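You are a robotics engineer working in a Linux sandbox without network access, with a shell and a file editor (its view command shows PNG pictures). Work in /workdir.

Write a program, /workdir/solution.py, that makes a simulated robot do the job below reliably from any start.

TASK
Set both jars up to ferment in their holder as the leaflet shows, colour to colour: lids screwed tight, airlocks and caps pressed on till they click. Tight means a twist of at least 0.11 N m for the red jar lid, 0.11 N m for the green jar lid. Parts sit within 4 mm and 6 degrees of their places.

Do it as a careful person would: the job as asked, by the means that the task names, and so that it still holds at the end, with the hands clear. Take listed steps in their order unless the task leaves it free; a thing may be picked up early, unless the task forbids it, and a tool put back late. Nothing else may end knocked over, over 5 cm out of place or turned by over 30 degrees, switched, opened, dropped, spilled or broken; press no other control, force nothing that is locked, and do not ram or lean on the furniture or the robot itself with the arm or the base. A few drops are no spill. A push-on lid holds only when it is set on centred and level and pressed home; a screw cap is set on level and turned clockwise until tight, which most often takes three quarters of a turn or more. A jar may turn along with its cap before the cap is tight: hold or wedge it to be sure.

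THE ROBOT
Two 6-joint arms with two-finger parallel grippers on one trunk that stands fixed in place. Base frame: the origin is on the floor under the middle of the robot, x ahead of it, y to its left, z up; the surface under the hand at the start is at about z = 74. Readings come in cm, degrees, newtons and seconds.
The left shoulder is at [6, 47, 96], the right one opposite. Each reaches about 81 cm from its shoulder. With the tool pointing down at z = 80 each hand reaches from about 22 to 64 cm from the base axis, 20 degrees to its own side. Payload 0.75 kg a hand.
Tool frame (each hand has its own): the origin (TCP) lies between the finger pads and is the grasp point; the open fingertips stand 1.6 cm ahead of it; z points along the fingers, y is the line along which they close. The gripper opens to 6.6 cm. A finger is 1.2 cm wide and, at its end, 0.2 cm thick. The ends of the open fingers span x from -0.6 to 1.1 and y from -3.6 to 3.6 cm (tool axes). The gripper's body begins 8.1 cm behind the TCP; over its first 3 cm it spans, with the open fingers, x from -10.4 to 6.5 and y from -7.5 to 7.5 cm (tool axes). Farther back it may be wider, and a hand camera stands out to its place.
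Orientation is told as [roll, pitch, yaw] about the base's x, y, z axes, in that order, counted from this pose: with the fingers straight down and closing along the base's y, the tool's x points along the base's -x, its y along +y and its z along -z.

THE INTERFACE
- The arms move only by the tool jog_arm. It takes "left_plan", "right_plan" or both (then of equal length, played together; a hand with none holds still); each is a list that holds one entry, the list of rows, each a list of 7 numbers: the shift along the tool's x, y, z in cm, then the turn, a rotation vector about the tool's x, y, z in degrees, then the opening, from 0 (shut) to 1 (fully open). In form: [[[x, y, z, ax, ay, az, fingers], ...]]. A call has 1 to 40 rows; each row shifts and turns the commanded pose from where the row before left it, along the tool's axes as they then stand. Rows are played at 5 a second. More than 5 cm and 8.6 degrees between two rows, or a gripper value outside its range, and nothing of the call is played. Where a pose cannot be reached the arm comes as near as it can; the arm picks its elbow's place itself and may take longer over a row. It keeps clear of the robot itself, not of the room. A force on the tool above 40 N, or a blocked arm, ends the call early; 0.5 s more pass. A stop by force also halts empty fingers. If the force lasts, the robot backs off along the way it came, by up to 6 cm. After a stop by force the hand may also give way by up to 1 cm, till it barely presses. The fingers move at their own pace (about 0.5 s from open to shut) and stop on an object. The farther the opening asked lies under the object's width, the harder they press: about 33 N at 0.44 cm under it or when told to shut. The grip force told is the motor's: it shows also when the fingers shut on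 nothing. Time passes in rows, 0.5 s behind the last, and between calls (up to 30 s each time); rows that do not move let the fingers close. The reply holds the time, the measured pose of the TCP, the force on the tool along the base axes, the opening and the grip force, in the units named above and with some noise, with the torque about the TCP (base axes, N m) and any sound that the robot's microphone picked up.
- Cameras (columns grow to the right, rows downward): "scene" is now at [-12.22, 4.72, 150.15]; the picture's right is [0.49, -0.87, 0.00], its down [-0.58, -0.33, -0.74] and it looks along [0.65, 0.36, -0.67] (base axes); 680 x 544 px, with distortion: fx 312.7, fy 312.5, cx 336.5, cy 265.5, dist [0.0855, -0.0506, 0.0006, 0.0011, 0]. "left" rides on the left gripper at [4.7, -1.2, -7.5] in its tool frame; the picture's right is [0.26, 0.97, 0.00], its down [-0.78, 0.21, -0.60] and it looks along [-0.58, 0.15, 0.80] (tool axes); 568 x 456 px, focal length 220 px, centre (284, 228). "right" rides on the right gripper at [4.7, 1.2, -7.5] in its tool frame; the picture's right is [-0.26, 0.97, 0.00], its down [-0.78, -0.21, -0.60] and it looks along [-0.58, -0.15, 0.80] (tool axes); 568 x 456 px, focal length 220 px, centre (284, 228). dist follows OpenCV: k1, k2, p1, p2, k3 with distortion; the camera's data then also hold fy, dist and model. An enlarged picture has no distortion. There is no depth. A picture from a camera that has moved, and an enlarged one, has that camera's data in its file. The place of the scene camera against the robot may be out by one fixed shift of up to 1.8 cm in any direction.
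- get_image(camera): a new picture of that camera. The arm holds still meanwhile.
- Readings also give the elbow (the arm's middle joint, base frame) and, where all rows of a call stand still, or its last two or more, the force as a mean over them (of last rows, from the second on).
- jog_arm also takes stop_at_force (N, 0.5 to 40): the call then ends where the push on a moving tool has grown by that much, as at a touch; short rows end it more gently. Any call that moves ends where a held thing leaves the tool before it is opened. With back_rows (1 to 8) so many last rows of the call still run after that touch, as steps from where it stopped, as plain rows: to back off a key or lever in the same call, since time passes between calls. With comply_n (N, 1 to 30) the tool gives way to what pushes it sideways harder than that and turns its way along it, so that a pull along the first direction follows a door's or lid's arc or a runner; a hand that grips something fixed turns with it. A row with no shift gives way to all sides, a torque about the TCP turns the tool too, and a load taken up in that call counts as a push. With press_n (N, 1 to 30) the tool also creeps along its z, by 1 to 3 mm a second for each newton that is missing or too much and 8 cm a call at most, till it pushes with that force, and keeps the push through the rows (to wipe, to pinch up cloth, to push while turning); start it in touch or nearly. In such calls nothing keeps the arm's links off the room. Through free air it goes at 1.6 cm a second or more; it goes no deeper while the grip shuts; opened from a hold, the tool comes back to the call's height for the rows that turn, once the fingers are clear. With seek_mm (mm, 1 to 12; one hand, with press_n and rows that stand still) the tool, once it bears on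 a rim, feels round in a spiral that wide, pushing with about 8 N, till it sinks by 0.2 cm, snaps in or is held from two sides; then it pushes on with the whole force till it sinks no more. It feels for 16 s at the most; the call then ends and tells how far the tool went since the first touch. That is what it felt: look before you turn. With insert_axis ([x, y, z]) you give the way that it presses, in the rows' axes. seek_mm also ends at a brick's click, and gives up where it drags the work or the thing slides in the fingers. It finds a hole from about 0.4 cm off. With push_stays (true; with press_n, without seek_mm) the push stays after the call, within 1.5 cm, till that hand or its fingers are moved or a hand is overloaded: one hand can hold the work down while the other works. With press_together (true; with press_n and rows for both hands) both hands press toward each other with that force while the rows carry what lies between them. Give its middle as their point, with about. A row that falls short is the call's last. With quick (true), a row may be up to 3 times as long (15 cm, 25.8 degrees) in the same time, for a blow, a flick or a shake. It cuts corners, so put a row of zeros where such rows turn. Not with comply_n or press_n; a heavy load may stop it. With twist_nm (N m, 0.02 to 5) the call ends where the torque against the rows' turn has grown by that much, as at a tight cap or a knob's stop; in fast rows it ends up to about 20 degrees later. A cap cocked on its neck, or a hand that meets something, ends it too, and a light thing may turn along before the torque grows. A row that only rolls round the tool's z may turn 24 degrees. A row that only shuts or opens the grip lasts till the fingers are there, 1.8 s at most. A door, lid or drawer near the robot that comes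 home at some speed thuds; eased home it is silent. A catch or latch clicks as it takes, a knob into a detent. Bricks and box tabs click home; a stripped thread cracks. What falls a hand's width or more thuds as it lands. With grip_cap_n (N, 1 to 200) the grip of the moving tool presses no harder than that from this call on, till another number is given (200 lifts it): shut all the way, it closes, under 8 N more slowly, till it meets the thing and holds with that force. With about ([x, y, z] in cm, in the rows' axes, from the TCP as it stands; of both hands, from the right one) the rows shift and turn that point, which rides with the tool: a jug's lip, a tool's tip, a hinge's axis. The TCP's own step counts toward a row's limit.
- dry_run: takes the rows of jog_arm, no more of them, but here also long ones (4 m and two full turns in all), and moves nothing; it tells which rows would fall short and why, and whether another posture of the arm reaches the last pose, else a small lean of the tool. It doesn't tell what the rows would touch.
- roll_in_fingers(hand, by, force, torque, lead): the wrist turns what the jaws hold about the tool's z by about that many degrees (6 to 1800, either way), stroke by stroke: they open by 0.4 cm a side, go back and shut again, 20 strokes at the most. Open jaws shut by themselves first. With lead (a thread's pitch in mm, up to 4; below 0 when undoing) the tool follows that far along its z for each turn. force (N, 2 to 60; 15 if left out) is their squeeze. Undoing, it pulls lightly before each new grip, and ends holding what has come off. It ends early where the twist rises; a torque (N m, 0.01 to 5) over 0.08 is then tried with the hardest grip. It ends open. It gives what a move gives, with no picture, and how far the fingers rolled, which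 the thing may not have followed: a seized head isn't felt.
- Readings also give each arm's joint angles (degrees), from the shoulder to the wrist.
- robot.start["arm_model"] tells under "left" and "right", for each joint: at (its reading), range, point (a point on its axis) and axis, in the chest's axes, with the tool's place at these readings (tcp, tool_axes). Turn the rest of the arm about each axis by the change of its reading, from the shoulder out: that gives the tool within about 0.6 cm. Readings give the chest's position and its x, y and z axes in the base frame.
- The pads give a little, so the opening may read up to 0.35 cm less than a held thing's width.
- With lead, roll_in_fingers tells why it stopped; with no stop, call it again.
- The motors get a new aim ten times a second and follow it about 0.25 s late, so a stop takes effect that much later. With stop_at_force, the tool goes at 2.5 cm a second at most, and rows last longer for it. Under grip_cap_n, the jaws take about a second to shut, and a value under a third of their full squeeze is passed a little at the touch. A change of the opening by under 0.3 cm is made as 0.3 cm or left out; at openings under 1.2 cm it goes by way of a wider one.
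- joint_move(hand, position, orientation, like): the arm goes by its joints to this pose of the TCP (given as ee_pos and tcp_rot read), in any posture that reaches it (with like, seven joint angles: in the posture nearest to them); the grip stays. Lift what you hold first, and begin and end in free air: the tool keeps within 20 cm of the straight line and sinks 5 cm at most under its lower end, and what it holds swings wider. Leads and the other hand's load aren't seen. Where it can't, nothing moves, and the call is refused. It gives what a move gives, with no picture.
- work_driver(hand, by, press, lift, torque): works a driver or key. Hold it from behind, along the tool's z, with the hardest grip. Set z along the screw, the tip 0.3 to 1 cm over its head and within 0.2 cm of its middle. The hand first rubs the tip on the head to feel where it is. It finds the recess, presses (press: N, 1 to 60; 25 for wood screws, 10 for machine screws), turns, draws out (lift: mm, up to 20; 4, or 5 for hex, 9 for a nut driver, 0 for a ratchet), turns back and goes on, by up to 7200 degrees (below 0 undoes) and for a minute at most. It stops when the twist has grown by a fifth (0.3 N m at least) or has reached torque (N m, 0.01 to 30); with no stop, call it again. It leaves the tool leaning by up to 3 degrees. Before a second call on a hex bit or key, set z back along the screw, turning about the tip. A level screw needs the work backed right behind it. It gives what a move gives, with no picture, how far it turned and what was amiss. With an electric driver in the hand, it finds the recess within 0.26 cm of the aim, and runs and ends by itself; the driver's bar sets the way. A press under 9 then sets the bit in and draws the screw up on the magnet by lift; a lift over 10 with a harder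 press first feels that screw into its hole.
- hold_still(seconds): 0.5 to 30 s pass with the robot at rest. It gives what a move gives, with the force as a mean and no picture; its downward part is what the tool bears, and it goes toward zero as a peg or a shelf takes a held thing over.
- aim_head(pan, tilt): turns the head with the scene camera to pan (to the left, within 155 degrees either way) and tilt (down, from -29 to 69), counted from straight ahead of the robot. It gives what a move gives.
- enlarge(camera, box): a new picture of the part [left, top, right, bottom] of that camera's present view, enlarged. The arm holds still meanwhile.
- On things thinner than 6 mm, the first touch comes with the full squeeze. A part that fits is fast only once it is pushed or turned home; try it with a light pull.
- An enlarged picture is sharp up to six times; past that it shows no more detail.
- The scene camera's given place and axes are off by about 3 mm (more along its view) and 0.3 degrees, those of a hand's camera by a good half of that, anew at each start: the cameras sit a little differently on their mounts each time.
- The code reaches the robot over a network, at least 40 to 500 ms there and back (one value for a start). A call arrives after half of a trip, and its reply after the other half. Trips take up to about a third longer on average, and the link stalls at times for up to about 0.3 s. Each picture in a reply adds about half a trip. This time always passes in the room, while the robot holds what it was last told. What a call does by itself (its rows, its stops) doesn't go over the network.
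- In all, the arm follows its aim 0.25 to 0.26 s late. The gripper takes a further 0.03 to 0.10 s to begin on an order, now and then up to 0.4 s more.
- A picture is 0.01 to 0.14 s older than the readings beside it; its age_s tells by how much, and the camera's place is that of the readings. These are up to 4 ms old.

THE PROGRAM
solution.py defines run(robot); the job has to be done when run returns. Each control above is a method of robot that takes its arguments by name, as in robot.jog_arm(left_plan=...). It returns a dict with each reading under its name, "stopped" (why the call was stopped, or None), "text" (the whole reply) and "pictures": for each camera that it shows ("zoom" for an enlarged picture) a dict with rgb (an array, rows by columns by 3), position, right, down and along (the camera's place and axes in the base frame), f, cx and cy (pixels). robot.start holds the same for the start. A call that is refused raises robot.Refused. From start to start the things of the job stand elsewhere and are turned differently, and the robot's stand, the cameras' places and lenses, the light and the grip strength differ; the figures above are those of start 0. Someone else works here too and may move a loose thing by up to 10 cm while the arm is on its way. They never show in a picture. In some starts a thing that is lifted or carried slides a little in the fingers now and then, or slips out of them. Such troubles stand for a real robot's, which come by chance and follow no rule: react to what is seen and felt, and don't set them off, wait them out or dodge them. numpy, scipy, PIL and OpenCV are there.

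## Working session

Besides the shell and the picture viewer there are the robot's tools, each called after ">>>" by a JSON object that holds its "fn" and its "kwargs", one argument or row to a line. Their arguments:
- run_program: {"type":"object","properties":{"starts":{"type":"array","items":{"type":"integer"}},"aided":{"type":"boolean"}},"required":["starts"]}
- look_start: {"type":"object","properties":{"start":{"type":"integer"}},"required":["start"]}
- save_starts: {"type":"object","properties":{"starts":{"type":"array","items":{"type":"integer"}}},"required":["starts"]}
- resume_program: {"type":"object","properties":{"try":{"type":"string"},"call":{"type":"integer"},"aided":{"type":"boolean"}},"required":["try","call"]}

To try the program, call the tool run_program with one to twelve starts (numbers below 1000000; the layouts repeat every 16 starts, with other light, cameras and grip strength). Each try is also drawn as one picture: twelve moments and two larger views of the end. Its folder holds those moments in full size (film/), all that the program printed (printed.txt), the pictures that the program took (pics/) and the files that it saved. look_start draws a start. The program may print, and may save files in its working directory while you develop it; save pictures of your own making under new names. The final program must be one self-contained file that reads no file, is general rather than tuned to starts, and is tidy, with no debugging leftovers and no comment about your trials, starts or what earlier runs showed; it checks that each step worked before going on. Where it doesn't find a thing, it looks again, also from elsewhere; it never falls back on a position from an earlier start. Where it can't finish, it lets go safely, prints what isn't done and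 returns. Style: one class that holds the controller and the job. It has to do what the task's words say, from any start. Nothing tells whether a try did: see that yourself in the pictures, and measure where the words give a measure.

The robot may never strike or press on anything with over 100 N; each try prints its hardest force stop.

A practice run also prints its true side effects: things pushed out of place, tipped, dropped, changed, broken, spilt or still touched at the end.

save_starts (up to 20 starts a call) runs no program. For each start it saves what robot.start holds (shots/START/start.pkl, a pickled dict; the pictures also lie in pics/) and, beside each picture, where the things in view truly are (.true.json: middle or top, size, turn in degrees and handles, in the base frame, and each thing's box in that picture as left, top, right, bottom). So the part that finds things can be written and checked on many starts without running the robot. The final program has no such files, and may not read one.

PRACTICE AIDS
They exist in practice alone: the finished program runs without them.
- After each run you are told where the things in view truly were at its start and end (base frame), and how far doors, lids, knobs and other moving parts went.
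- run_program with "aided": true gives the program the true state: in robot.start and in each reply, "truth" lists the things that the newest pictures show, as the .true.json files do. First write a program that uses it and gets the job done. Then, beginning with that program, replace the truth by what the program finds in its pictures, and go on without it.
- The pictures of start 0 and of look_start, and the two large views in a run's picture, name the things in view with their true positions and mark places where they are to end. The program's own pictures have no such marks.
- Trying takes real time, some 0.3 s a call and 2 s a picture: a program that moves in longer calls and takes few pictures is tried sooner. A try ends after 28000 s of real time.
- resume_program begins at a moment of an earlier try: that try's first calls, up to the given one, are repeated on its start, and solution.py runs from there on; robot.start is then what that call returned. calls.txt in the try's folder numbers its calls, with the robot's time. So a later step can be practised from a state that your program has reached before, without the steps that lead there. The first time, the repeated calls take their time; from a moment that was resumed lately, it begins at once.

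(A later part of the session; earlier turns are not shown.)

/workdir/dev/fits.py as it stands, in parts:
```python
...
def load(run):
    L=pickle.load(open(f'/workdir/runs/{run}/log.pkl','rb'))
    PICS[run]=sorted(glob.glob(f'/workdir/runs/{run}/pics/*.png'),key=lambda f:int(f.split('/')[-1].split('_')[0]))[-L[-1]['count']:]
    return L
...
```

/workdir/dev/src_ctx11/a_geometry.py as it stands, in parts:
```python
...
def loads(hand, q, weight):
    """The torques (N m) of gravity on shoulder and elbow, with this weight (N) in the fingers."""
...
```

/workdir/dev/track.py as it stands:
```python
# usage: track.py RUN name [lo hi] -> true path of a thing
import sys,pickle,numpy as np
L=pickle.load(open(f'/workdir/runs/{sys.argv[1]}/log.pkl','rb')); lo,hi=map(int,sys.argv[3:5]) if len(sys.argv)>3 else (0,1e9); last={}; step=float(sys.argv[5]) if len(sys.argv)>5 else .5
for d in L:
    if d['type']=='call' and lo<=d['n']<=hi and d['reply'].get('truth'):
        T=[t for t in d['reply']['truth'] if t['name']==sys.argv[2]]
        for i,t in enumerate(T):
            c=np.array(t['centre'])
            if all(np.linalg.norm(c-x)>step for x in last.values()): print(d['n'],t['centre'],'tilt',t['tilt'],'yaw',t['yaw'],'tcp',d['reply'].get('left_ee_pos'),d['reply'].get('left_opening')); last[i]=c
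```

>>> {"fn": "run_program", "kwargs": {
  "starts": [100,101,102,103,104,105,106,107,108,109,110,111],
  "aided": false
}}

```text
start 100: the program ran to its end; ended at 1303 s after 673 calls; force stops 0; side effects: none; picture: runs/046_start100/film.png
truly, at the start (base frame, cm): jar holder middle [50.9, 6.3, 75.5], turned -74.0 degrees; beet jar middle [38.2, 6.8, 79.7], turned 83.0 degrees; glass weight middle [29.4, 38.5, 75.4], turned -151.0 degrees; airlock float middle [26.9, 18.7, 75.6], turned 32.0 degrees; bean jar middle [55.4, 36.2, 79.7], turned 138.0 degrees; glass weight middle [37.4, 15.2, 75.4], turned -15.0 degrees; airlock float middle [33.5, -26.0, 75.6], turned 170.0 degrees; red jar lid middle [27.7, 6.1, 75.4], turned -130.0 degrees; red airlock middle [44.0, -3.4, 75.6], turned -85.0 degrees; red airlock cap middle [27.1, -4.4, 74.6], turned -97.0 degrees; green jar lid middle [43.2, 32.2, 75.4], turned -118.0 degrees; green airlock middle [35.6, -12.7, 75.6], turned 27.0 degrees; green airlock cap middle [44.8, -9.6, 74.6], turned 47.0 degrees; drying block middle [53.0, -17.5, 75.0], turned -90.0 degrees; leaflet middle [73.8, 10.4, 87.3], turned -96.0 degrees; square slider middle [41.0, 46.5, 75.5], turned -96.0 degrees
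truly, at the end (base frame, cm): jar holder middle [50.8, 6.3, 75.5], turned -75.0 degrees; beet jar middle [49.2, 11.6, 80.5], turned -14.0 degrees; glass weight middle [49.2, 11.5, 84.4], turned 177.0 degrees; airlock float middle [52.3, 1.1, 90.8], turned 139.0 degrees; bean jar middle [52.2, 1.0, 80.5], turned -53.0 degrees; glass weight middle [52.2, 1.1, 84.4], turned -130.0 degrees; red jar lid middle [49.2, 11.6, 86.5], turned 6.0 degrees; red airlock middle [49.2, 11.6, 89.8], turned 72.0 degrees; red airlock cap middle [49.2, 11.6, 93.1], turned -54.0 degrees; green jar lid middle [52.2, 1.0, 86.5], turned -52.0 degrees; green airlock middle [52.2, 1.0, 89.8], turned 171.0 degrees; green airlock cap middle [52.2, 1.0, 93.1], turned 58.0 degrees; lock peg middle [31.5, 56.0, 76.1], turned -90.0 degrees; hub nut middle [31.5, 48.0, 74.8], turned 0.0 degrees; square slider middle [41.0, 54.5, 75.5], turned -86.0 degrees; square slider middle [41.0, 46.5, 75.5], turned -96.0 degrees
Both jars are set up.

start 101: the program ran to its end; ended at 1230 s after 691 calls; force stops 0; side effects: none; picture: runs/046_start101/film.png
truly, at the start (base frame, cm): jar holder middle [35.3, 17.0, 75.5], turned -7.0 degrees; beet jar middle [53.3, 27.2, 79.7], turned 179.0 degrees; glass weight middle [52.4, 13.9, 75.4], turned 3.0 degrees; airlock float middle [51.8, 8.3, 75.6], turned -146.0 degrees; bean jar middle [53.1, 45.5, 79.7], turned -140.0 degrees; glass weight middle [42.8, 29.2, 75.4], turned 43.0 degrees; airlock float middle [56.6, 2.4, 75.6], turned -66.0 degrees; red jar lid middle [33.6, 30.7, 75.4], turned 143.0 degrees; red airlock middle [40.8, -12.2, 75.6], turned -74.0 degrees; red airlock cap middle [33.3, 0.0, 74.6], turned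 -44.0 degrees; green jar lid middle [33.6, 45.6, 75.4], turned 73.0 degrees; green airlock middle [57.5, -6.5, 75.6], turned -102.0 degrees; green airlock cap middle [34.6, -12.2, 74.6], turned -85.0 degrees; drying block middle [53.0, -7.5, 75.0], turned -90.0 degrees; leaflet middle [73.0, 12.7, 87.3], turned -86.0 degrees; square slider middle [41.0, 56.5, 75.5], turned -96.0 degrees
truly, at the end (base frame, cm): jar holder middle [35.2, 17.0, 75.5], turned -7.0 degrees; beet jar middle [29.8, 17.8, 80.5], turned -32.0 degrees; glass weight middle [40.6, 16.3, 84.4], turned -48.0 degrees; airlock float middle [40.5, 16.3, 90.8], turned -92.0 degrees; bean jar middle [40.6, 16.3, 80.5], turned 106.0 degrees; glass weight middle [29.7, 17.7, 84.4], turned -147.0 degrees; red jar lid middle [29.8, 17.8, 86.5], turned -175.0 degrees; red airlock middle [29.8, 17.8, 89.8], turned 100.0 degrees; red airlock cap middle [29.8, 17.8, 93.1], turned -22.0 degrees; green jar lid middle [40.6, 16.3, 86.5], turned -163.0 degrees; green airlock middle [40.6, 16.3, 89.8], turned 111.0 degrees; green airlock cap middle [40.6, 16.3, 93.1], turned -54.0 degrees; hub nut middle [31.5, 58.0, 74.8], turned 0.0 degrees; lock peg middle [31.5, 66.0, 76.1], turned -90.0 degrees; square slider middle [41.0, 56.5, 75.5], turned -96.0 degrees; square slider middle [41.0, 64.5, 75.5], turned -86.0 degrees
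Both jars are set up.

start 102: the program ran to its end; ended at 1167 s after 658 calls; force stops 0; side effects: none; picture: runs/046_start102/film.png
truly, at the start (base frame, cm): jar holder middle [45.6, 7.6, 75.5], turned 96.0 degrees; beet jar middle [41.9, 29.3, 79.7], turned -156.0 degrees; glass weight middle [29.2, 1.8, 75.4], turned -146.0 degrees; airlock float middle [33.6, 21.6, 75.6], turned -173.0 degrees; bean jar middle [55.9, 40.7, 79.7], turned 161.0 degrees; glass weight middle [41.3, 41.7, 75.4], turned -45.0 degrees; airlock float middle [35.0, -16.2, 75.6], turned -97.0 degrees; red jar lid middle [28.4, 29.6, 75.4], turned -167.0 degrees; red airlock middle [24.9, 19.7, 75.6], turned -63.0 degrees; red airlock cap middle [27.4, -8.8, 74.6], turned -89.0 degrees; green jar lid middle [27.9, 42.9, 75.4], turned 113.0 degrees; green airlock middle [22.9, -20.5, 75.6], turned 67.0 degrees; green airlock cap middle [26.4, 9.3, 74.6], turned -47.0 degrees; drying block middle [48.0, -12.5, 75.0], turned -90.0 degrees; square slider middle [36.0, 51.5, 75.5], turned -96.0 degrees; leaflet middle [68.0, 4.2, 87.3], turned -98.0 degrees
truly, at the end (base frame, cm): jar holder middle [45.4, 7.8, 75.5], turned 95.0 degrees; beet jar middle [45.8, 2.3, 80.5], turned 122.0 degrees; glass weight middle [45.7, 2.3, 84.4], turned 101.0 degrees; airlock float middle [45.9, 2.4, 90.8], turned -124.0 degrees; bean jar middle [44.8, 13.2, 80.5], turned 52.0 degrees; glass weight middle [44.7, 13.2, 84.4], turned -119.0 degrees; red jar lid middle [45.8, 2.3, 86.5], turned -3.0 degrees; red airlock middle [45.8, 2.3, 89.8], turned 152.0 degrees; red airlock cap middle [45.8, 2.3, 93.1], turned -39.0 degrees; green jar lid middle [44.8, 13.2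, 86.5], turned -110.0 degrees; green airlock middle [44.8, 13.2, 89.8], turned -174.0 degrees; green airlock cap middle [44.8, 13.2, 93.1], turned 31.0 degrees; lock peg middle [26.5, 61.0, 76.1], turned -90.0 degrees; hub nut middle [26.5, 53.0, 74.8], turned 0.0 degrees; square slider middle [36.0, 51.5, 75.5], turned -96.0 degrees; square slider middle [36.0, 59.5, 75.5], turned -86.0 degrees
Both jars are set up.

start 103: the program ran to its end; ended at 1223 s after 646 calls; force stops 0; side effects: none; picture: runs/046_start103/film.png
truly, at the start (base frame, cm): jar holder middle [51.6, 16.8, 75.5], turned -169.0 degrees; beet jar middle [49.0, 31.8, 79.7], turned 171.0 degrees; glass weight middle [58.2, 30.9, 75.4], turned -4.0 degrees; airlock float middle [46.0, -5.9, 75.6], turned -87.0 degrees; bean jar middle [57.9, 44.5, 79.7], turned 29.0 degrees; glass weight middle [47.0, 41.6, 75.4], turned -146.0 degrees; airlock float middle [50.2, -12.6, 75.6], turned -169.0 degrees; red jar lid middle [38.7, 51.9, 75.4], turned 55.0 degrees; red airlock middle [37.0, 30.3, 75.6], turned -10.0 degrees; red airlock cap middle [33.8, -12.6, 74.6], turned -8.0 degrees; green jar lid middle [34.3, 38.8, 75.4], turned -39.0 degrees; green airlock middle [64.4, -8.4, 75.6], turned 74.0 degrees; green airlock cap middle [33.4, 10.8, 74.6], turned 14.0 degrees; drying block middle [58.0, -2.5, 75.0], turned -90.0 degrees
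truly, at the end (base frame, cm): jar holder middle [51.5, 17.0, 75.5], turned -169.0 degrees; beet jar middle [56.8, 18.1, 80.5], turned 27.0 degrees; glass weight middle [56.7, 18.1, 84.4], turned -135.0 degrees; airlock float middle [56.9, 18.2, 90.8], turned -64.0 degrees; bean jar middle [46.0, 16.0, 80.5], turned -120.0 degrees; glass weight middle [45.9, 15.9, 84.4], turned 29.0 degrees; red jar lid middle [56.8, 18.1, 86.5], turned 7.0 degrees; red airlock middle [56.8, 18.1, 89.8], turned 133.0 degrees; red airlock cap middle [56.8, 18.1, 93.1], turned 28.0 degrees; green jar lid middle [46.0, 16.0, 86.5], turned -92.0 degrees; green airlock middle [46.0, 16.0, 89.8], turned 161.0 degrees; green airlock cap middle [46.0, 16.0, 93.1], turned -13.0 degrees; hub nut middle [36.5, 63.0, 74.8], turned 0.0 degrees; lock peg middle [36.5, 71.0, 76.1], turned -90.0 degrees; square slider middle [46.0, 61.5, 75.5], turned -96.0 degrees; square slider middle [46.0, 69.5, 75.5], turned -86.0 degrees
Both jars are set up.

start 104: the program ran to its end; ended at 1493 s after 793 calls; force stops 0; side effects: none; picture: runs/046_start104/film.png
truly, at the start (base frame, cm): jar holder middle [52.7, 12.7, 75.5], turned 102.0 degrees; beet jar middle [57.0, 29.9, 79.7], turned 93.0 degrees; glass weight middle [46.6, 35.7, 75.4], turned 86.0 degrees; airlock float middle [55.9, -25.4, 75.6], turned -110.0 degrees; bean jar middle [38.8, 10.7, 79.7], turned -105.0 degrees; glass weight middle [47.9, 43.0, 75.4], turned -51.0 degrees; airlock float middle [37.0, -22.8, 75.6], turned 109.0 degrees; red jar lid middle [39.1, 21.9, 75.4], turned 134.0 degrees; red airlock middle [58.5, -3.3, 75.6], turned -18.0 degrees; red airlock cap middle [44.5, -3.3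, 74.6], turned -63.0 degrees; green jar lid middle [34.7, 34.8, 75.4], turned -51.0 degrees; green airlock middle [40.1, -17.5, 75.6], turned -2.0 degrees; green airlock cap middle [36.7, -4.4, 74.6], turned 10.0 degrees; drying block middle [58.0, -12.5, 75.0], turned -90.0 degrees
truly, at the end (base frame, cm): jar holder middle [52.5, 12.9, 75.5], turned 102.0 degrees; beet jar middle [53.6, 7.5, 80.5], turned -33.0 degrees; glass weight middle [53.4, 7.4, 84.4], turned -4.0 degrees; bean jar middle [51.4, 18.3, 80.5], turned 173.0 degrees; glass weight middle [51.2, 18.3, 84.4], turned -143.0 degrees; airlock float middle [53.5, 7.5, 90.8], turned 125.0 degrees; red jar lid middle [53.6, 7.5, 86.5], turned -101.0 degrees; red airlock middle [53.6, 7.5, 89.8], turned 174.0 degrees; red airlock cap middle [53.6, 7.5, 93.1], turned -50.0 degrees; green jar lid middle [51.4, 18.3, 86.5], turned 101.0 degrees; green airlock middle [51.4, 18.3, 89.8], turned 103.0 degrees; green airlock cap middle [51.4, 18.3, 93.1], turned 37.0 degrees; lock peg middle [36.5, 61.0, 76.1], turned -90.0 degrees; hub nut middle [36.5, 53.0, 74.8], turned 0.0 degrees; square slider middle [46.0, 51.5, 75.5], turned -96.0 degrees; square slider middle [46.0, 59.5, 75.5], turned -86.0 degrees
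Trouble: the green jar is not between the fingers
Both jars are set up.

start 105: the program ran to its end; ended at 1872 s after 1005 calls; force stops 0; side effects: none; picture: runs/046_start105/film.png
truly, at the start (base frame, cm): jar holder middle [58.4, 13.6, 75.5], turned -1.0 degrees; beet jar middle [42.0, 22.9, 79.7], turned 91.0 degrees; glass weight middle [43.4, -3.7, 75.4], turned 10.0 degrees; airlock float middle [55.7, -23.3, 75.6], turned -86.0 degrees; bean jar middle [60.2, 36.1, 79.7], turned 138.0 degrees; glass weight middle [49.9, 32.5, 75.4], turned -154.0 degrees; airlock float middle [39.4, -14.1, 75.6], turned 87.0 degrees; red jar lid middle [56.0, 24.2, 75.4], turned -103.0 degrees; red airlock middle [64.0, -3.1, 75.6], turned -24.0 degrees; red airlock cap middle [49.0, -10.5, 74.6], turned 43.0 degrees; green jar lid middle [39.7, 34.5, 75.4], turned 151.0 degrees; green airlock middle [49.8, -22.7, 75.6], turned 76.0 degrees; green airlock cap middle [40.8, -25.4, 74.6], turned 159.0 degrees; drying block middle [63.0, -17.5, 75.0], turned -90.0 degrees
truly, at the end (base frame, cm): jar holder middle [58.2, 13.8, 75.5], turned -2.0 degrees; beet jar middle [52.7, 14.0, 80.5], turned -34.0 degrees; glass weight middle [63.6, 13.6, 84.4], turned -100.0 degrees; bean jar middle [63.7, 13.7, 80.5], turned -25.0 degrees; glass weight middle [52.5, 14.0, 84.4], turned 53.0 degrees; airlock float middle [63.8, 13.5, 90.8], turned 119.0 degrees; red jar lid middle [52.7, 14.0, 86.5], turned -13.0 degrees; red airlock middle [52.7, 14.0, 89.8], turned 178.0 degrees; red airlock cap middle [52.7, 14.0, 93.1], turned 68.0 degrees; green jar lid middle [63.7, 13.7, 86.5], turned 94.0 degrees; green airlock middle [63.7, 13.7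, 89.8], turned 114.0 degrees; green airlock cap middle [63.7, 13.7, 93.1], turned -147.0 degrees; lock peg middle [41.5, 56.0, 76.1], turned -90.0 degrees; hub nut middle [41.5, 48.0, 74.8], turned 0.0 degrees; pop lid middle [42.0, 67.5, 75.5], turned 0.0 degrees; square slider middle [51.0, 54.5, 75.5], turned -86.0 degrees
Both jars are set up.

start 106: the program ran to its end; ended at 1366 s after 694 calls; force stops 0; side effects: none; picture: runs/046_start106/film.png
truly, at the start (base frame, cm): jar holder middle [44.1, 8.1, 75.5], turned -98.0 degrees; beet jar middle [37.0, 38.3, 79.7], turned -177.0 degrees; glass weight middle [29.4, 24.4, 75.4], turned 85.0 degrees; airlock float middle [29.9, 2.4, 75.6], turned -82.0 degrees; bean jar middle [59.5, 40.1, 79.7], turned -156.0 degrees; glass weight middle [25.9, 42.7, 75.4], turned -22.0 degrees; airlock float middle [33.7, -13.4, 75.6], turned 140.0 degrees; red jar lid middle [48.3, 26.9, 75.4], turned 146.0 degrees; red airlock middle [54.2, -14.5, 75.6], turned 165.0 degrees; red airlock cap middle [25.4, -14.7, 74.6], turned 122.0 degrees; green jar lid middle [30.0, 14.4, 75.4], turned 90.0 degrees; green airlock middle [47.0, -21.1, 75.6], turned 139.0 degrees; green airlock cap middle [63.4, -16.8, 74.6], turned 94.0 degrees; drying block middle [48.0, -12.5, 75.0], turned -90.0 degrees; leaflet middle [65.9, 10.0, 87.3], turned -90.0 degrees
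truly, at the end (base frame, cm): jar holder middle [44.1, 8.3, 75.5], turned -98.0 degrees; beet jar middle [44.8, 13.7, 80.5], turned 1.0 degrees; glass weight middle [43.0, 2.9, 84.4], turned -115.0 degrees; airlock float middle [43.2, 3.0, 90.8], turned -98.0 degrees; bean jar middle [43.2, 2.9, 80.5], turned 53.0 degrees; glass weight middle [44.8, 13.5, 84.4], turned -68.0 degrees; airlock float middle [44.8, 13.7, 90.8], turned 164.0 degrees; red jar lid middle [44.8, 13.7, 86.5], turned -109.0 degrees; red airlock middle [44.8, 13.7, 89.8], turned -174.0 degrees; red airlock cap middle [44.8, 13.7, 93.1], turned -179.0 degrees; green jar lid middle [43.2, 2.9, 86.5], turned -138.0 degrees; green airlock middle [43.2, 2.9, 89.8], turned 160.0 degrees; green airlock cap middle [43.2, 2.9, 93.1], turned 64.0 degrees; lock peg middle [26.5, 61.0, 76.1], turned -90.0 degrees; hub nut middle [26.5, 53.0, 74.8], turned 0.0 degrees; square slider middle [36.0, 51.5, 75.5], turned -96.0 degrees
Both jars are set up.

start 107: the program ran to its end; ended at 1419 s after 733 calls; force stops 0; side effects: none; picture: runs/046_start107/film.png
truly, at the start (base frame, cm): jar holder middle [47.5, 12.0, 75.5], turned -104.0 degrees; beet jar middle [53.7, 29.6, 79.7], turned 94.0 degrees; glass weight middle [29.0, 23.4, 75.4], turned 6.0 degrees; airlock float middle [40.0, -4.3, 75.6], turned -55.0 degrees; bean jar middle [42.5, 32.6, 79.7], turned -171.0 degrees; glass weight middle [33.5, 31.3, 75.4], turned -103.0 degrees; airlock float middle [33.2, 0.5, 75.6], turned 159.0 degrees; red jar lid middle [67.1, 35.7, 75.4], turned -138.0 degrees; red airlock middle [39.5, -18.2, 75.6], turned 40.0 degrees; red airlock cap middle [27.9, 7.2, 74.6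], turned -6.0 degrees; green jar lid middle [38.3, 41.6, 75.4], turned -119.0 degrees; green airlock middle [61.9, -21.7, 75.7], turned 90.0 degrees; green airlock cap middle [32.8, -6.1, 74.6], turned 82.0 degrees; drying block middle [53.5, -11.5, 75.0], turned -86.0 degrees
truly, at the end (base frame, cm): jar holder middle [47.4, 12.2, 75.5], turned -104.0 degrees; beet jar middle [48.6, 17.6, 80.5], turned -48.0 degrees; glass weight middle [45.9, 6.8, 84.4], turned -28.0 degrees; airlock float middle [48.7, 17.6, 90.8], turned -24.0 degrees; bean jar middle [46.0, 6.9, 80.5], turned 13.0 degrees; glass weight middle [48.6, 17.5, 84.4], turned -149.0 degrees; airlock float middle [46.0, 6.9, 90.8], turned -167.0 degrees; red jar lid middle [48.6, 17.6, 86.5], turned -94.0 degrees; red airlock middle [48.6, 17.6, 89.8], turned 97.0 degrees; red airlock cap middle [48.6, 17.6, 93.1], turned 64.0 degrees; green jar lid middle [46.0, 6.9, 86.5], turned -172.0 degrees; green airlock middle [46.0, 6.9, 89.8], turned 97.0 degrees; green airlock cap middle [46.0, 6.9, 93.1], turned 100.0 degrees; lock peg middle [31.5, 61.0, 76.1], turned -90.0 degrees; hub nut middle [31.5, 53.0, 74.8], turned 0.0 degrees; square slider middle [41.0, 51.5, 75.5], turned -96.0 degrees
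Trouble: the float is not between the fingers
Both jars are set up.

start 108: the program ran to its end; ended at 1445 s after 691 calls; force stops 0; side effects: none; picture: runs/046_start108/film.png
truly, at the start (base frame, cm): jar holder middle [45.2, 9.3, 75.5], turned -75.0 degrees; beet jar middle [44.5, 30.5, 79.7], turned 102.0 degrees; glass weight middle [36.7, 42.1, 75.4], turned 115.0 degrees; airlock float middle [30.3, -16.0, 75.6], turned -61.0 degrees; bean jar middle [53.8, 26.7, 79.7], turned -104.0 degrees; glass weight middle [33.9, 31.3, 75.4], turned -9.0 degrees; airlock float middle [34.8, -12.5, 75.6], turned 142.0 degrees; red jar lid middle [31.8, 4.9, 75.4], turned -27.0 degrees; red airlock middle [35.7, -6.2, 75.6], turned 12.0 degrees; red airlock cap middle [63.7, -17.6, 74.6], turned 83.0 degrees; green jar lid middle [31.3, 14.9, 75.4], turned 143.0 degrees; green airlock middle [41.4, -18.8, 75.6], turned -58.0 degrees; green airlock cap middle [56.7, 2.3, 74.6], turned -95.0 degrees; drying block middle [53.0, -12.5, 75.0], turned -90.0 degrees
truly, at the end (base frame, cm): jar holder middle [45.2, 9.5, 75.5], turned -76.0 degrees; beet jar middle [43.7, 14.9, 80.5], turned -60.0 degrees; glass weight middle [43.6, 14.9, 84.4], turned -111.0 degrees; airlock float middle [43.7, 15.0, 90.8], turned -32.0 degrees; bean jar middle [46.5, 4.2, 80.5], turned 34.0 degrees; glass weight middle [46.3, 4.2, 84.4], turned 149.0 degrees; airlock float middle [46.6, 4.3, 90.8], turned 159.0 degrees; red jar lid middle [43.7, 14.9, 86.5], turned 15.0 degrees; red airlock middle [43.7, 14.9, 89.8], turned 142.0 degrees; red airlock cap middle [43.7, 14.9, 93.1], turned 155.0 degrees; green jar lid middle [46.5, 4.2, 86.5],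 turned 171.0 degrees; green airlock middle [46.5, 4.2, 89.8], turned 148.0 degrees; green airlock cap middle [46.5, 4.2, 93.1], turned -16.0 degrees; lock peg middle [31.5, 61.0, 76.1], turned -90.0 degrees; hub nut middle [31.5, 53.0, 74.8], turned 0.0 degrees; square slider middle [41.0, 51.5, 75.5], turned -96.0 degrees
Both jars are set up.

start 109: the program ran to its end; ended at 892 s after 486 calls; force stops 0; side effects: none; picture: runs/046_start109/film.png
truly, at the start (base frame, cm): jar holder middle [51.1, 7.7, 75.5], turned -87.0 degrees; beet jar middle [59.5, 27.9, 79.7], turned -83.0 degrees; glass weight middle [48.7, 26.1, 75.4], turned -82.0 degrees; airlock float middle [63.5, 18.0, 75.6], turned -171.0 degrees; bean jar middle [62.9, 41.5, 79.7], turned 157.0 degrees; glass weight middle [33.9, 40.0, 75.4], turned -34.0 degrees; airlock float middle [38.5, 0.3, 75.6], turned 106.0 degrees; red jar lid middle [36.7, 24.0, 75.4], turned 59.0 degrees; red airlock middle [49.5, -9.1, 75.6], turned 70.0 degrees; red airlock cap middle [38.6, -9.3, 74.6], turned -180.0 degrees; green jar lid middle [49.1, 38.8, 75.4], turned 23.0 degrees; green airlock middle [51.8, -24.4, 75.6], turned -54.0 degrees; green airlock cap middle [37.6, -19.1, 74.6], turned 143.0 degrees; drying block middle [58.0, -12.5, 75.0], turned -90.0 degrees; leaflet middle [78.2, 10.2, 87.3], turned -93.0 degrees; square slider middle [46.0, 51.5, 75.5], turned -96.0 degrees
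truly, at the end (base frame, cm): jar holder middle [50.4, 7.6, 75.5], turned -90.0 degrees; beet jar middle [50.3, 13.1, 80.5], turned 145.0 degrees; glass weight middle [50.3, 13.2, 84.4], turned 110.0 degrees; airlock float middle [63.5, 18.0, 75.6], turned -171.0 degrees; bean jar middle [71.6, 46.7, 77.0], turned 125.0 degrees; glass weight middle [33.9, 40.0, 75.4], turned -34.0 degrees; airlock float middle [50.4, 13.1, 90.8], turned 125.0 degrees; red jar lid middle [50.3, 13.1, 86.5], turned 52.0 degrees; red airlock middle [50.3, 13.1, 89.8], turned 169.0 degrees; red airlock cap middle [50.3, 13.1, 93.1], turned -162.0 degrees; green jar lid middle [49.1, 38.8, 75.4], turned 23.0 degrees; green airlock middle [51.8, -24.4, 75.6], turned -54.0 degrees; green airlock cap middle [37.6, -19.1, 74.6], turned 143.0 degrees; lock peg middle [36.5, 61.0, 76.1], turned -90.0 degrees; hub nut middle [36.5, 53.0, 74.8], turned 0.0 degrees; square slider middle [46.0, 51.5, 75.5], turned -96.0 degrees
Trouble: the left arm was stopped: stopped in row 11 (left hand): the held thing left the tool; the commanded pose is now the measured one
Trouble: neither hand can set the green jar upright
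Trouble: neither hand can set the green jar upright
Trouble: neither hand can set the green jar upright
Trouble: neither hand can set the green jar upright
Trouble: neither hand can set the green jar upright
Trouble: neither hand can set the green jar upright
Trouble: neither hand can set the green jar upright
Not done: jar (green), weight (green), lid (green), airlock (green), float (green), cap (green)

start 110: the program ran to its end; ended at 1329 s after 654 calls; force stops 0; side effects: none; picture: runs/046_start110/film.png
truly, at the start (base frame, cm): jar holder middle [46.3, 9.6, 75.5], turned -84.0 degrees; beet jar middle [46.2, 35.2, 79.7], turned -55.0 degrees; glass weight middle [29.8, 2.4, 75.4], turned -62.0 degrees; airlock float middle [34.6, -17.1, 75.6], turned -18.0 degrees; bean jar middle [64.6, 40.5, 79.7], turned 22.0 degrees; glass weight middle [36.3, 32.2, 75.4], turned 82.0 degrees; airlock float middle [32.0, -6.2, 75.6], turned 125.0 degrees; red jar lid middle [30.2, 43.7, 75.4], turned -103.0 degrees; red airlock middle [50.6, -22.1, 75.6], turned 119.0 degrees; red airlock cap middle [31.2, -11.8, 74.6], turned -173.0 degrees; green jar lid middle [43.7, 26.2, 75.4], turned 179.0 degrees; green airlock middle [42.4, -7.9, 75.6], turned 166.0 degrees; green airlock cap middle [31.7, 16.8, 74.6], turned -156.0 degrees; drying block middle [53.0, -12.5, 75.0], turned -90.0 degrees; leaflet middle [71.7, 12.6, 87.3], turned -84.0 degrees
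truly, at the end (base frame, cm): jar holder middle [46.2, 9.8, 75.5], turned -85.0 degrees; beet jar middle [45.6, 15.2, 80.5], turned 139.0 degrees; glass weight middle [46.5, 4.3, 84.4], turned 173.0 degrees; airlock float middle [45.8, 15.1, 90.8], turned 11.0 degrees; bean jar middle [46.6, 4.3, 80.5], turned -128.0 degrees; glass weight middle [45.6, 15.2, 84.4], turned -113.0 degrees; airlock float middle [46.6, 4.3, 90.8], turned 142.0 degrees; red jar lid middle [45.6, 15.2, 86.5], turned -163.0 degrees; red airlock middle [45.6, 15.2, 89.8], turned -171.0 degrees; red airlock cap middle [45.6, 15.2, 93.1], turned -144.0 degrees; green jar lid middle [46.6, 4.3, 86.5], turned -78.0 degrees; green airlock middle [46.6, 4.3, 89.8], turned 163.0 degrees; green airlock cap middle [46.6, 4.3, 93.1], turned 151.0 degrees; lock peg middle [31.5, 61.0, 76.1], turned -90.0 degrees; hub nut middle [31.5, 53.0, 74.8], turned 0.0 degrees; square slider middle [41.0, 51.5, 75.5], turned -96.0 degrees
Both jars are set up.

start 111: the program ran to its end; ended at 1301 s after 678 calls; force stops 0; side effects: none; picture: runs/046_start111/film.png
truly, at the start (base frame, cm): jar holder middle [51.7, 10.9, 75.5], turned 148.0 degrees; beet jar middle [50.9, 32.0, 79.7], turned -123.0 degrees; glass weight middle [33.3, 45.1, 75.4], turned -51.0 degrees; airlock float middle [38.8, -14.9, 75.6], turned -52.0 degrees; bean jar middle [74.7, 43.2, 79.7], turned 153.0 degrees; glass weight middle [58.6, 41.0, 75.4], turned -120.0 degrees; airlock float middle [38.8, -9.1, 75.6], turned -129.0 degrees; red jar lid middle [37.3, 31.9, 75.4], turned 11.0 degrees; red airlock middle [62.5, 29.7, 75.6], turned 92.0 degrees; red airlock cap middle [34.2, 10.3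, 74.6], turned 154.0 degrees; green jar lid middle [41.1, 47.3, 75.4], turned 7.0 degrees; green airlock middle [48.1, -7.1, 75.6], turned -62.0 degrees; green airlock cap middle [46.6, -16.9, 74.6], turned 90.0 degrees; drying block middle [58.0, -7.5, 75.0], turned -90.0 degrees
truly, at the end (base frame, cm): jar holder middle [51.5, 11.0, 75.5], turned 147.0 degrees; beet jar middle [56.2, 8.1, 80.5], turned 164.0 degrees; glass weight middle [46.7, 14.0, 84.4], turned -114.0 degrees; airlock float middle [46.9, 13.9, 90.8], turned -28.0 degrees; bean jar middle [46.8, 14.0, 80.5], turned -9.0 degrees; airlock float middle [56.1, 8.1, 90.8], turned -94.0 degrees; red jar lid middle [56.2, 8.1, 86.5], turned -165.0 degrees; red airlock middle [56.2, 8.1, 89.8], turned 76.0 degrees; red airlock cap middle [56.2, 8.1, 93.1], turned 106.0 degrees; green jar lid middle [46.8, 14.0, 86.5], turned 105.0 degrees; green airlock middle [46.8, 14.0, 89.8], turned 110.0 degrees; green airlock cap middle [46.8, 14.0, 93.1], turned 124.0 degrees; hub nut middle [36.5, 58.0, 74.8], turned 0.0 degrees; lock peg middle [36.5, 66.0, 76.1], turned -90.0 degrees; square slider middle [46.0, 56.5, 75.5], turned -96.0 degrees; square slider middle [46.0, 64.5, 75.5], turned -86.0 degrees
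Both jars are set up.
```

View /workdir/runs/046_start109/film.png

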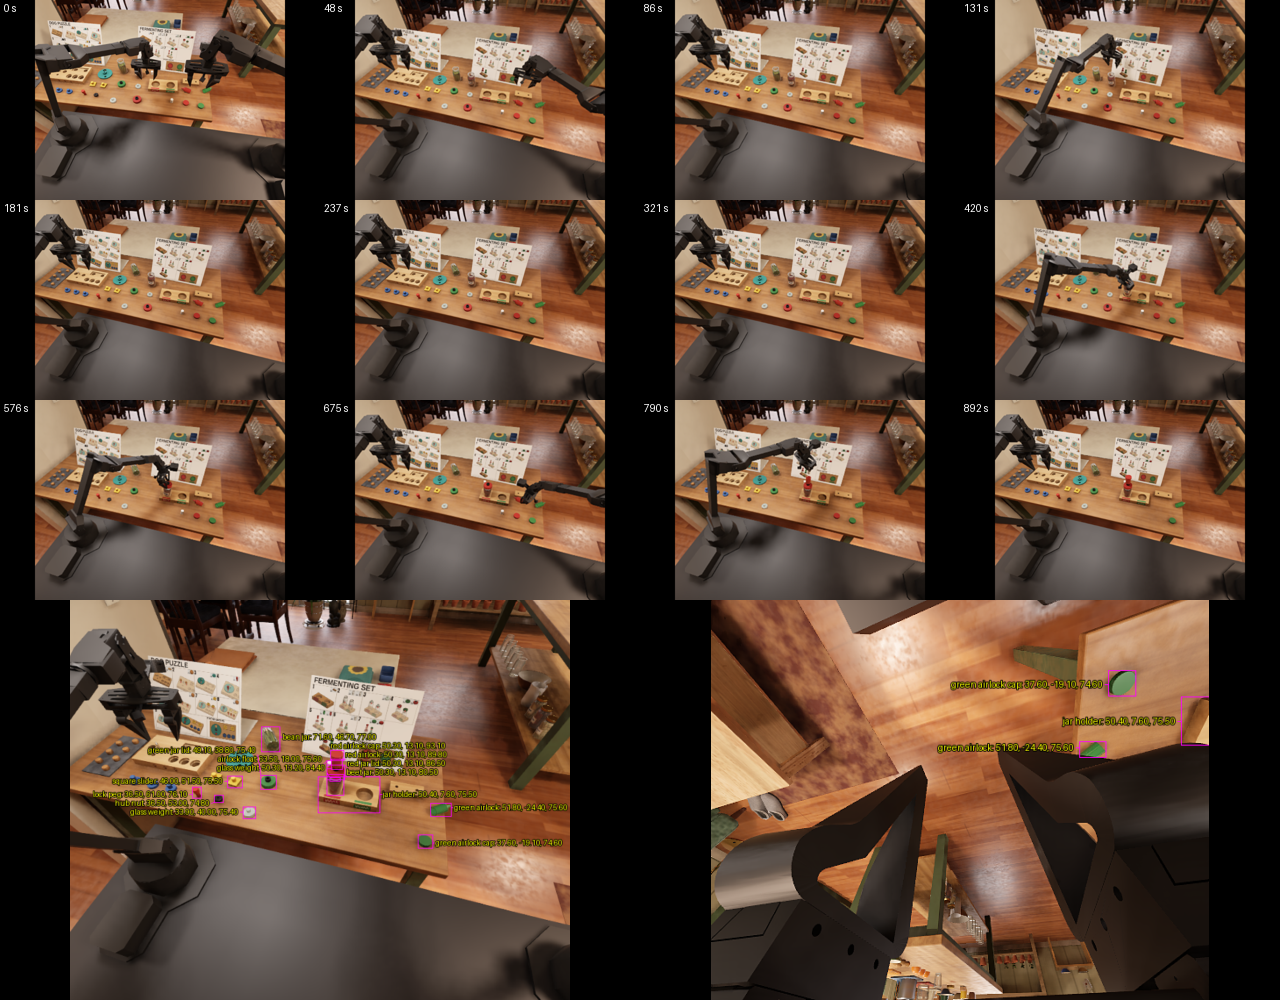

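```bash
cd /workdir; cp solution.py dev/final_046.py; sed -n 55,100p runs/046_start109/calls.txt | cut -c1-220; ls runs/046_start109/pics | sed -n 20,70p | tr '\n' ' '
```

```text
55 132.2 s enlarge
56 137.8 s jog_arm
57 138.9 s hold_still
58 139.0 s enlarge
59 144.0 s jog_arm
60 145.1 s hold_still
61 145.2 s enlarge
62 151.1 s jog_arm
63 155.6 s jog_arm
64 156.7 s hold_still
65 156.8 s enlarge
66 159.3 s jog_arm
67 161.6 s jog_arm
68 163.1 s jog_arm
69 164.9 s jog_arm
70 166.1 s hold_still
71 166.2 s enlarge
72 170.5 s jog_arm
73 171.4 s joint_move
74 172.6 s jog_arm
75 174.4 s jog_arm
76 179.9 s jog_arm
77 181.0 s aim_head
78 181.1 s get_image
79 181.3 s enlarge
80 181.4 s enlarge
81 181.6 s enlarge
82 181.8 s enlarge
83 182.0 s enlarge
84 182.2 s enlarge
85 192.6 s jog_arm
86 193.7 s hold_still
87 193.8 s enlarge
88 198.5 s jog_arm
89 199.6 s hold_still
90 199.7 s enlarge
91 208.1 s jog_arm
92 209.2 s aim_head
93 209.3 s get_image
94 209.4 s enlarge
95 209.6 s enlarge
96 209.8 s enlarge
97 209.9 s enlarge
98 210.1 s enlarge
99 210.3 s enlarge
100 220.3 s jog_arm
014_zoom.png 018_zoom.json 018_zoom.png 022_zoom.json 022_zoom.png 026_zoom.json 026_zoom.png 030_zoom.json 030_zoom.png 034_zoom.json 034_zoom.png 038_zoom.json 038_zoom.png 042_zoom.json 042_zoom.png 046_zoom.json 046_zoom.png 052_zoom.json 052_zoom.png 056_zoom.json 056_zoom.png 060_zoom.json 060_zoom.png 064_zoom.json 064_zoom.png 068_zoom.json 068_zoom.png 072_zoom.json 072_zoom.png 076_zoom.json 076_zoom.png 080_zoom.json 080_zoom.png 085_zoom.json 085_zoom.png 092_zoom.json 092_zoom.png 100_scene.json 100_scene.png 101_zoom.json 101_zoom.png 102_zoom.json 102_zoom.png 103_zoom.json 103_zoom.png 104_zoom.json 104_zoom.png 105_zoom.json 105_zoom.png 106_zoom.json 106_zoom.png 
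```

```bash
cd /workdir; ls runs/046_start109/pics/*.png | sed -n 22,40p | xargs -n1 basename | tr '\n' ' '; python3 - <<'E'
import cv2,glob,numpy as np
fs=sorted(glob.glob('/workdir/runs/046_start109/pics/*.png'))
import os
fs=sorted(fs,key=lambda f:int(os.path.basename(f).split('_')[0]))
names=[os.path.basename(f) for f in fs]
i=names.index('085_zoom.png')
sel=[fs[i],fs[i+1]]+fs[i+3:i+9]+fs[i+9:i+13]
print([os.path.basename(f) for f in sel])
ims=[cv2.resize(cv2.imread(f),(400,320)) for f in sel]
while len(ims)%4: ims.append(ims[0]*0)
cv2.imwrite('/workdir/pics/a.png',np.vstack([np.hstack(ims[k:k+4]) for k in range(0,len(ims),4)]))
E
```

```text
064_zoom.png 068_zoom.png 072_zoom.png 076_zoom.png 080_zoom.png 085_zoom.png 092_zoom.png 100_scene.png 101_zoom.png 102_zoom.png 103_zoom.png 104_zoom.png 105_zoom.png 106_zoom.png 110_zoom.png 113_zoom.png 117_scene.png 118_zoom.png 119_zoom.png ['085_zoom.png', '092_zoom.png', '101_zoom.png', '102_zoom.png', '103_zoom.png', '104_zoom.png', '105_zoom.png', '106_zoom.png', '110_zoom.png', '113_zoom.png', '117_scene.png', '118_zoom.png']
```

View /workdir/pics/a.png

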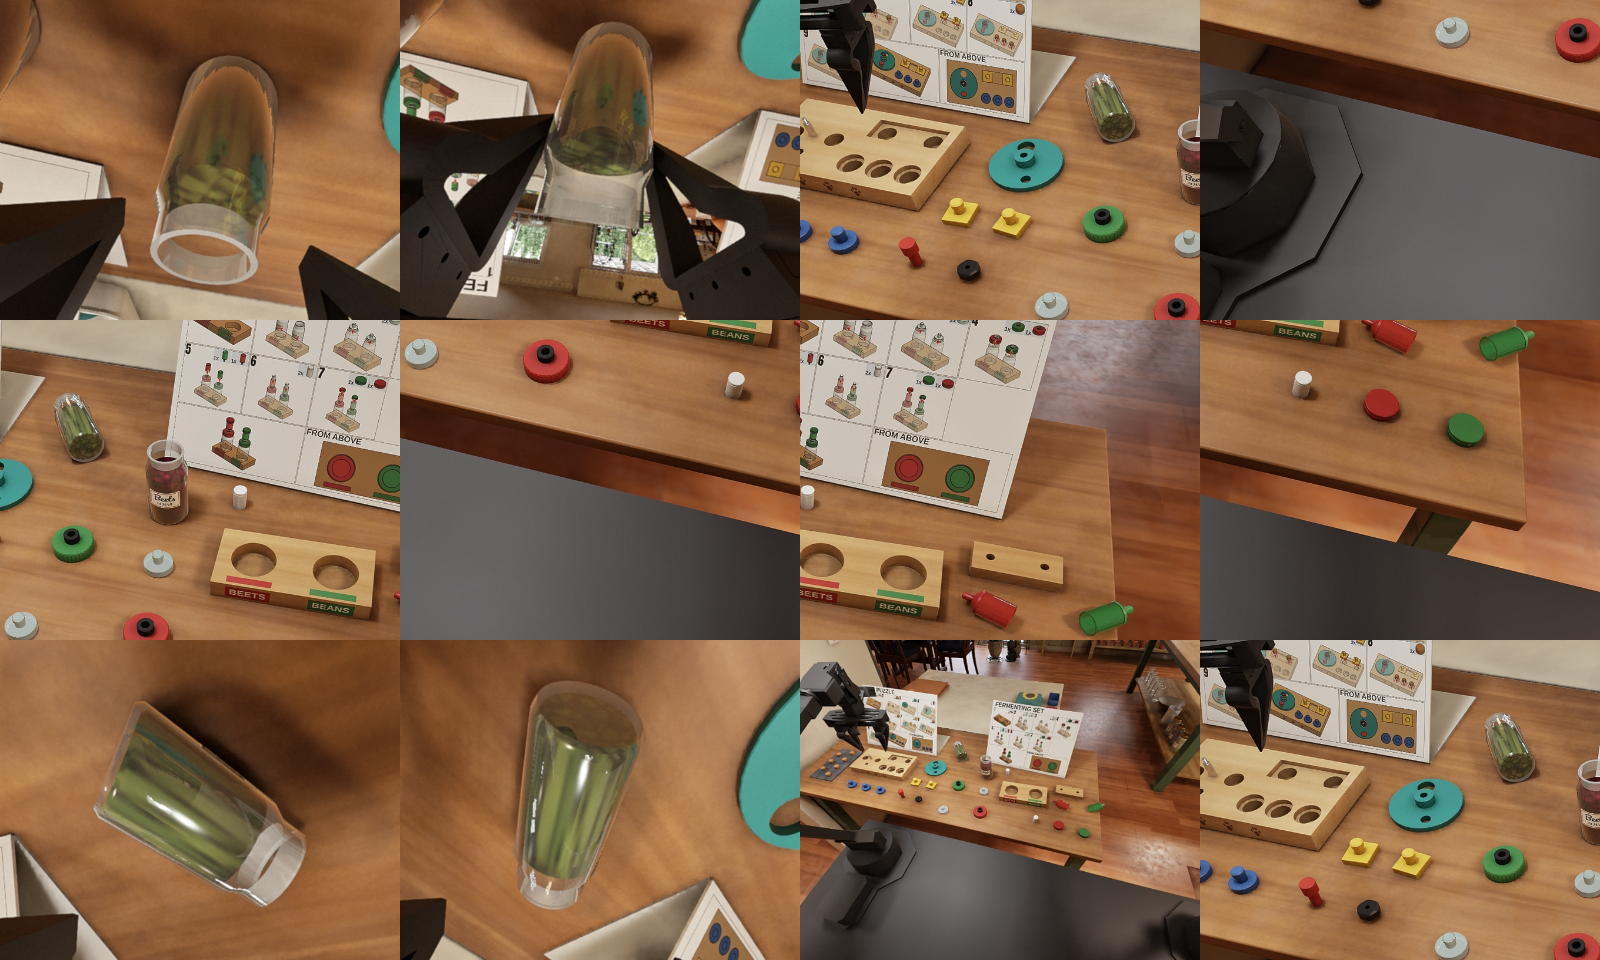

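```bash
cd /workdir/dev; cat x4.py; echo ------; cat x5.py; ls; cat ed.py
```

```text
def drop_run(self):
    for arm in self.arms.values(): self.take_over(arm)
    self.take_stock(); self.use(self.left); arm = self.left
    for part in sorted(self.loose, key=lambda t: list(PARTS).index(t.kind))[1:]:
        try:
            self.set_fingers(arm, FULL_OPENING)
            grasps = ferry_grasps({'left': arm}, self.world, part)
            if not grasps or grasps[0].cost > 6: continue
            before = {(t['name'], tuple(np.round(t['centre'][:2]))) for t in SPY.get_image(camera='scene')['truth']}
            self.pick(part, grasps[0])
            p, R = self.pose(arm); goal = self.holder.p * [1, 1, 0] + (mouth_level(part.kind) + 5 + PARTS[part.kind].level) * UP
            goal[:2] += 3 * unit(p - goal)[:2]
            SPY.drop = RANDOM.uniform(0.15, 0.6)
            with suppress(RuntimeError):
                self.travel(arm, joints_for(arm, goal, tool_axes(bearing(goal - SHOULDER['left']), 25)))
            if arm.held and self.grips(arm): SPY.drop = None; print('(short way)', end=' ')
            self.set_fingers(arm, FULL_OPENING); at = self.pose(arm)[0]; self.troubled = True; self.park(arm); SPY.hold_still(seconds=2)
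            word = {'weight': 'weight', 'float': 'float'}.get(part.kind) or {'jar': FILLING.get(part.colour, '') + ' jar', 'lid': f'{part.colour} jar lid', 'airlock': f'{part.colour} airlock', 'cap': f'{part.colour} airlock cap'}[part.kind]
            now = [t for t in SPY.get_image(camera='scene')['truth'] if t['name'].endswith(word) and (t['name'], tuple(np.round(t['centre'][:2]))) not in before]
            print(name_of(part), 'from', at.round(), '->', [(t['centre'], t['tilt']) for t in now])
            for t in now[:1]:
                c = np.array(t['centre']); blob = make_thing(part.kind, part.colour, c - height(part) / 2 * UP); self.world.things.append(blob)
                for tilt, offset in ((15, 0), (30, 25)):
                    R = tool_axes(bearing(c - SHOULDER['left']) + offset, tilt); q = joints_for(arm, c + (2 + radius(part)) * UP + stand_off('cap', R), R)
                    if joint_margin(q) < 0 or clearance(arm, self.world, q, FULL_OPENING) < 0.3: continue
                    self.travel(arm, q); v = self.look(arm, surroundings(blob, 2.5 + 3 * (part.kind == 'jar')))
                    LOG.append(dict(type='fallen', n=SPY.n, pic=SPY.pic, cam={k: getattr(v, k) for k in ('eye', 'axes', 'f', 'centre', 'size', 'q')}, gains=v.gains, hidden=np.packbits(v.hidden), kind=part.kind, colour=part.colour, truth=t))
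        except RuntimeError as e:
            print('trouble', e); self.set_fingers(arm, FULL_OPENING)
    with suppress(RuntimeError): self.survey()
Fermenter.run = drop_run
------


# test: each part is overturned just before its step
ODD = {'cap': [180]}
def overturn(self, part, pitch):
    arm = self.left
    holds = [make_hold(part, t, None, 0.2 if part.kind in ("lid", "cap") else 1.0) for t in ((-42, -38, -33) if pitch > 100 else (40, 45, 48, -35))]
    grasp = cheapest([plan_grasp(arm, self.world, part, h) for h in holds])
    if grasp.cost > 12: return trace('   TEST cannot overturn')
    rest = without(self.world, part); best = None
    for spots in free_places(rest, part, 90)[:10]:
        for spot in spots:
            spot = resting(part.kind, part.colour, middle(spot), min(pitch, 125), bearing(spot.R[:, 2]))
            p, R = grasp_pose(grasp.hold, spot, 0); lift = max(0.0, TABLE + 1 - (HAND_BODY @ R.T + p)[:, 2].min()); spot = moved(spot, lift * UP)
            r = plan_grasp(arm, rest, spot, grasp.hold)
            if best is None or r.cost < best[0].cost: best = r, spot
        if best[0].cost < 5: break
    if best[0].cost == np.inf: return trace('   TEST no place to overturn')
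    self.pick(part, grasp); p, R = grasp_pose(actual_hold(arm), best[1], best[0].turn)
    self.travel(arm, joints_for(arm, p + 2.5 * UP, R)); self.slide(arm, p, R, step=0.4); self.let_go(arm, arm.hold.opening); self.shift(arm, 4 * UP)
    raise RuntimeError('TEST overturned ' + part.kind)
_fetch = Fermenter.fetch
def fetch(self):
    s = self.step
    if s.attempts == 1 and s.kind in ODD and not hasattr(s, 'tested'):
        s.tested = True
        parts = [p for p in self.loose if (p.kind, p.colour) == (s.kind, own_colour(s.kind, s.colour))]
        if parts: overturn(self, min(parts, key=lambda p: span(p.p - SHOULDER['left'])), ODD[s.kind][0])
    return _fetch(self)
Fermenter.fetch = fetch
anchor.py
bias.py
bias2.py
build.py
cal1.py
cal2.py
cal3.pkl
cal3.py
cal4.py
cal5.py
checks.py
debug.py
e1.py
e10.py
e2.py
e3.py
e4.py
e5.py
e6.py
e7.py
e8.py
e9.py
ed.py
fallen.py
final_046.py
fit0.py
fits.py
heave.py
jarfit.py
jarin.py
lagfit.py
lagview.py
lib0.py
lib1.py
lib2.py
lint.py
m1.py
mk.sh
mos.py
old_f_job_032.py
old_f_job_033.py
p2.py
poses.py
quant.py
quant2.py
refine.py
refit.py
resurvey.py
scale.py
sh.py
slides.py
slides2.py
src
src_ctx10
src_ctx11
src_ctx9_start
steps.py
stiff.py
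t1.py
t2.py
t_f2.py
t_f3.py
t_fallen.py
t_held.py
t_holder.py
t_holder2.py
t_insp.py
t_plan.py
t_sink.py
t_survey.py
t_under.py
tabs.pkl
tmp.py
tr.py
track.py
util.py
verify.py
x1.py
x2.py
x3.py
x4.py
x5.py
zstat.py
def edit(name,*pairs):
    path=name if '/' in name else f'/workdir/dev/src/{name}.py'; s=open(path).read()
    for a,b in zip(pairs[::2],pairs[1::2]):
        if isinstance(a,tuple):
            i=s.index(a[0]); j=s.index(a[1],i); s=s[:i]+b+s[j:]
        else:
            assert s.count(a)==1,(s.count(a),a); s=s.replace(a,b)
    open(path,'w').write(s)
```

```bash
cd /workdir/dev; python3 track.py 045_start74 "beet jar" 100 140 0.5; python3 track.py 045_start70 "bean jar" 100 140 0.5;  python3 track.py 038_start49 "beet jar" 50 160 0.5; grep -n "joint_move" ../runs/046_start104/calls.txt ../runs/046_start107/calls.txt; sed -n 100,135p ../runs/046_start104/calls.txt | tr '\n' ';'
```

```text
100 [37.0, 38.3, 79.7] tilt 0 yaw -177.0 tcp [43.39, 2.69, 82.6] 5.84
115 [37.2, 38.3, 82.8] tilt 0 yaw -178.0 tcp [36.85, 38.44, 84.44] 5.84
118 [37.5, 39.2, 79.8] tilt 0 yaw -175.0 tcp [37.43, 38.11, 87.81] 0.0
100 [55.9, 40.7, 79.7] tilt 0 yaw 161.0 tcp [45.75, 1.43, 82.87] 6.61
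113 [56.0, 40.5, 80.4] tilt 1 yaw 161.0 tcp [56.14, 40.15, 85.16] 5.58
116 [56.3, 40.5, 82.7] tilt 1 yaw 161.0 tcp [56.32, 40.09, 87.49] 5.58
119 [56.1, 40.5, 79.9] tilt 1 yaw 161.0 tcp [56.18, 40.1, 84.65] 5.58
50 [60.5, 46.4, 79.7] tilt 0 yaw -37.0 tcp None None
114 [60.8, 46.4, 83.0] tilt 0 yaw -37.0 tcp [60.85, 46.15, 85.03] 5.84
115 [51.5, 36.0, 77.0] tilt 90 yaw -116.0 tcp [61.67, 34.84, 88.97] 0.0
116 [51.0, 35.1, 77.0] tilt 90 yaw -116.0 tcp [61.64, 34.8, 88.7] 0.0
../runs/046_start104/calls.txt:1:1 0.9 s joint_move
../runs/046_start104/calls.txt:2:2 1.8 s joint_move
../runs/046_start107/calls.txt:1:1 0.9 s joint_move
../runs/046_start107/calls.txt:2:2 1.8 s joint_move
100 220.3 s jog_arm;101 222.4 s jog_arm;102 223.3 s jog_arm;103 225.9 s jog_arm;104 227.1 s hold_still;105 227.2 s enlarge;106 229.4 s jog_arm;107 234.6 s jog_arm;108 235.8 s hold_still;109 236.0 s enlarge;110 238.7 s jog_arm;111 241.2 s jog_arm;112 242.8 s jog_arm;113 245.2 s jog_arm;114 246.4 s jog_arm;115 248.3 s jog_arm;116 254.8 s jog_arm;117 256.0 s aim_head;118 256.2 s get_image;119 256.5 s enlarge;120 256.9 s enlarge;121 257.1 s enlarge;122 257.4 s enlarge;123 257.8 s enlarge;124 258.1 s enlarge;125 268.1 s jog_arm;126 269.3 s hold_still;127 269.5 s enlarge;128 274.4 s jog_arm;129 275.6 s hold_still;130 275.8 s enlarge;131 279.7 s jog_arm;132 280.9 s hold_still;133 281.1 s enlarge;134 285.4 s jog_arm;135 289.8 s jog_arm;
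```

```bash
cd /workdir/dev; cat t_f3.py | head -40; python3 - <<'E'
import pickle
L=pickle.load(open('/workdir/runs/045_start70/log.pkl','rb'))
S=[d for d in L if d['type']=='state']
s=pickle.loads(S[0]['state']); print(s.keys())
E
```

```text
from fits import *
import time,inspect as I
src=open('src/c_survey.py').read(); body=src[src.index('def spot(view'):src.index('def surest')]
D=pickle.load(open('/tmp/f2.pkl','rb'))
reach=lambda b:b.replace('''        points, channels, weights = template''','''        shifts = shifts[(shifts + centre)[:, 0] < 80]\n        points, channels, weights = template''')
V={'reach':reach(body),
 'reach+14':reach(body).replace('< 7 and','< 14 and'),
 'reach+blur':reach(body).replace('3 if turns else 1.5','3 if turns and height(thing) > 4 else 1.5'),
 'reach+spread':reach(body).replace('5 * turns','12 * turns'),
 'reach+14+spread':reach(body).replace('5 * turns','12 * turns').replace('< 7 and','< 14 and'),
}
for name,b in V.items():
    exec(b); o=[]; t0=time.time()
    for run,n,v,odd in D:
        for kind,c in odd:
            r=spot(v,kind,None,SHAPES[kind].pitches[1]); o.append(f"{kind[0]}{r.quality:.2f}"+('' if np.linalg.norm(middle(r.thing)[:2]-c)<.5 else '!'))
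    print(name,f'{time.time()-t0:.0f}s',*o)
dict_keys(['arms', 'left', 'world', 'holder', 'loose', 'stacks', 'step', 'done', 'clicked', 'troubled'])
```

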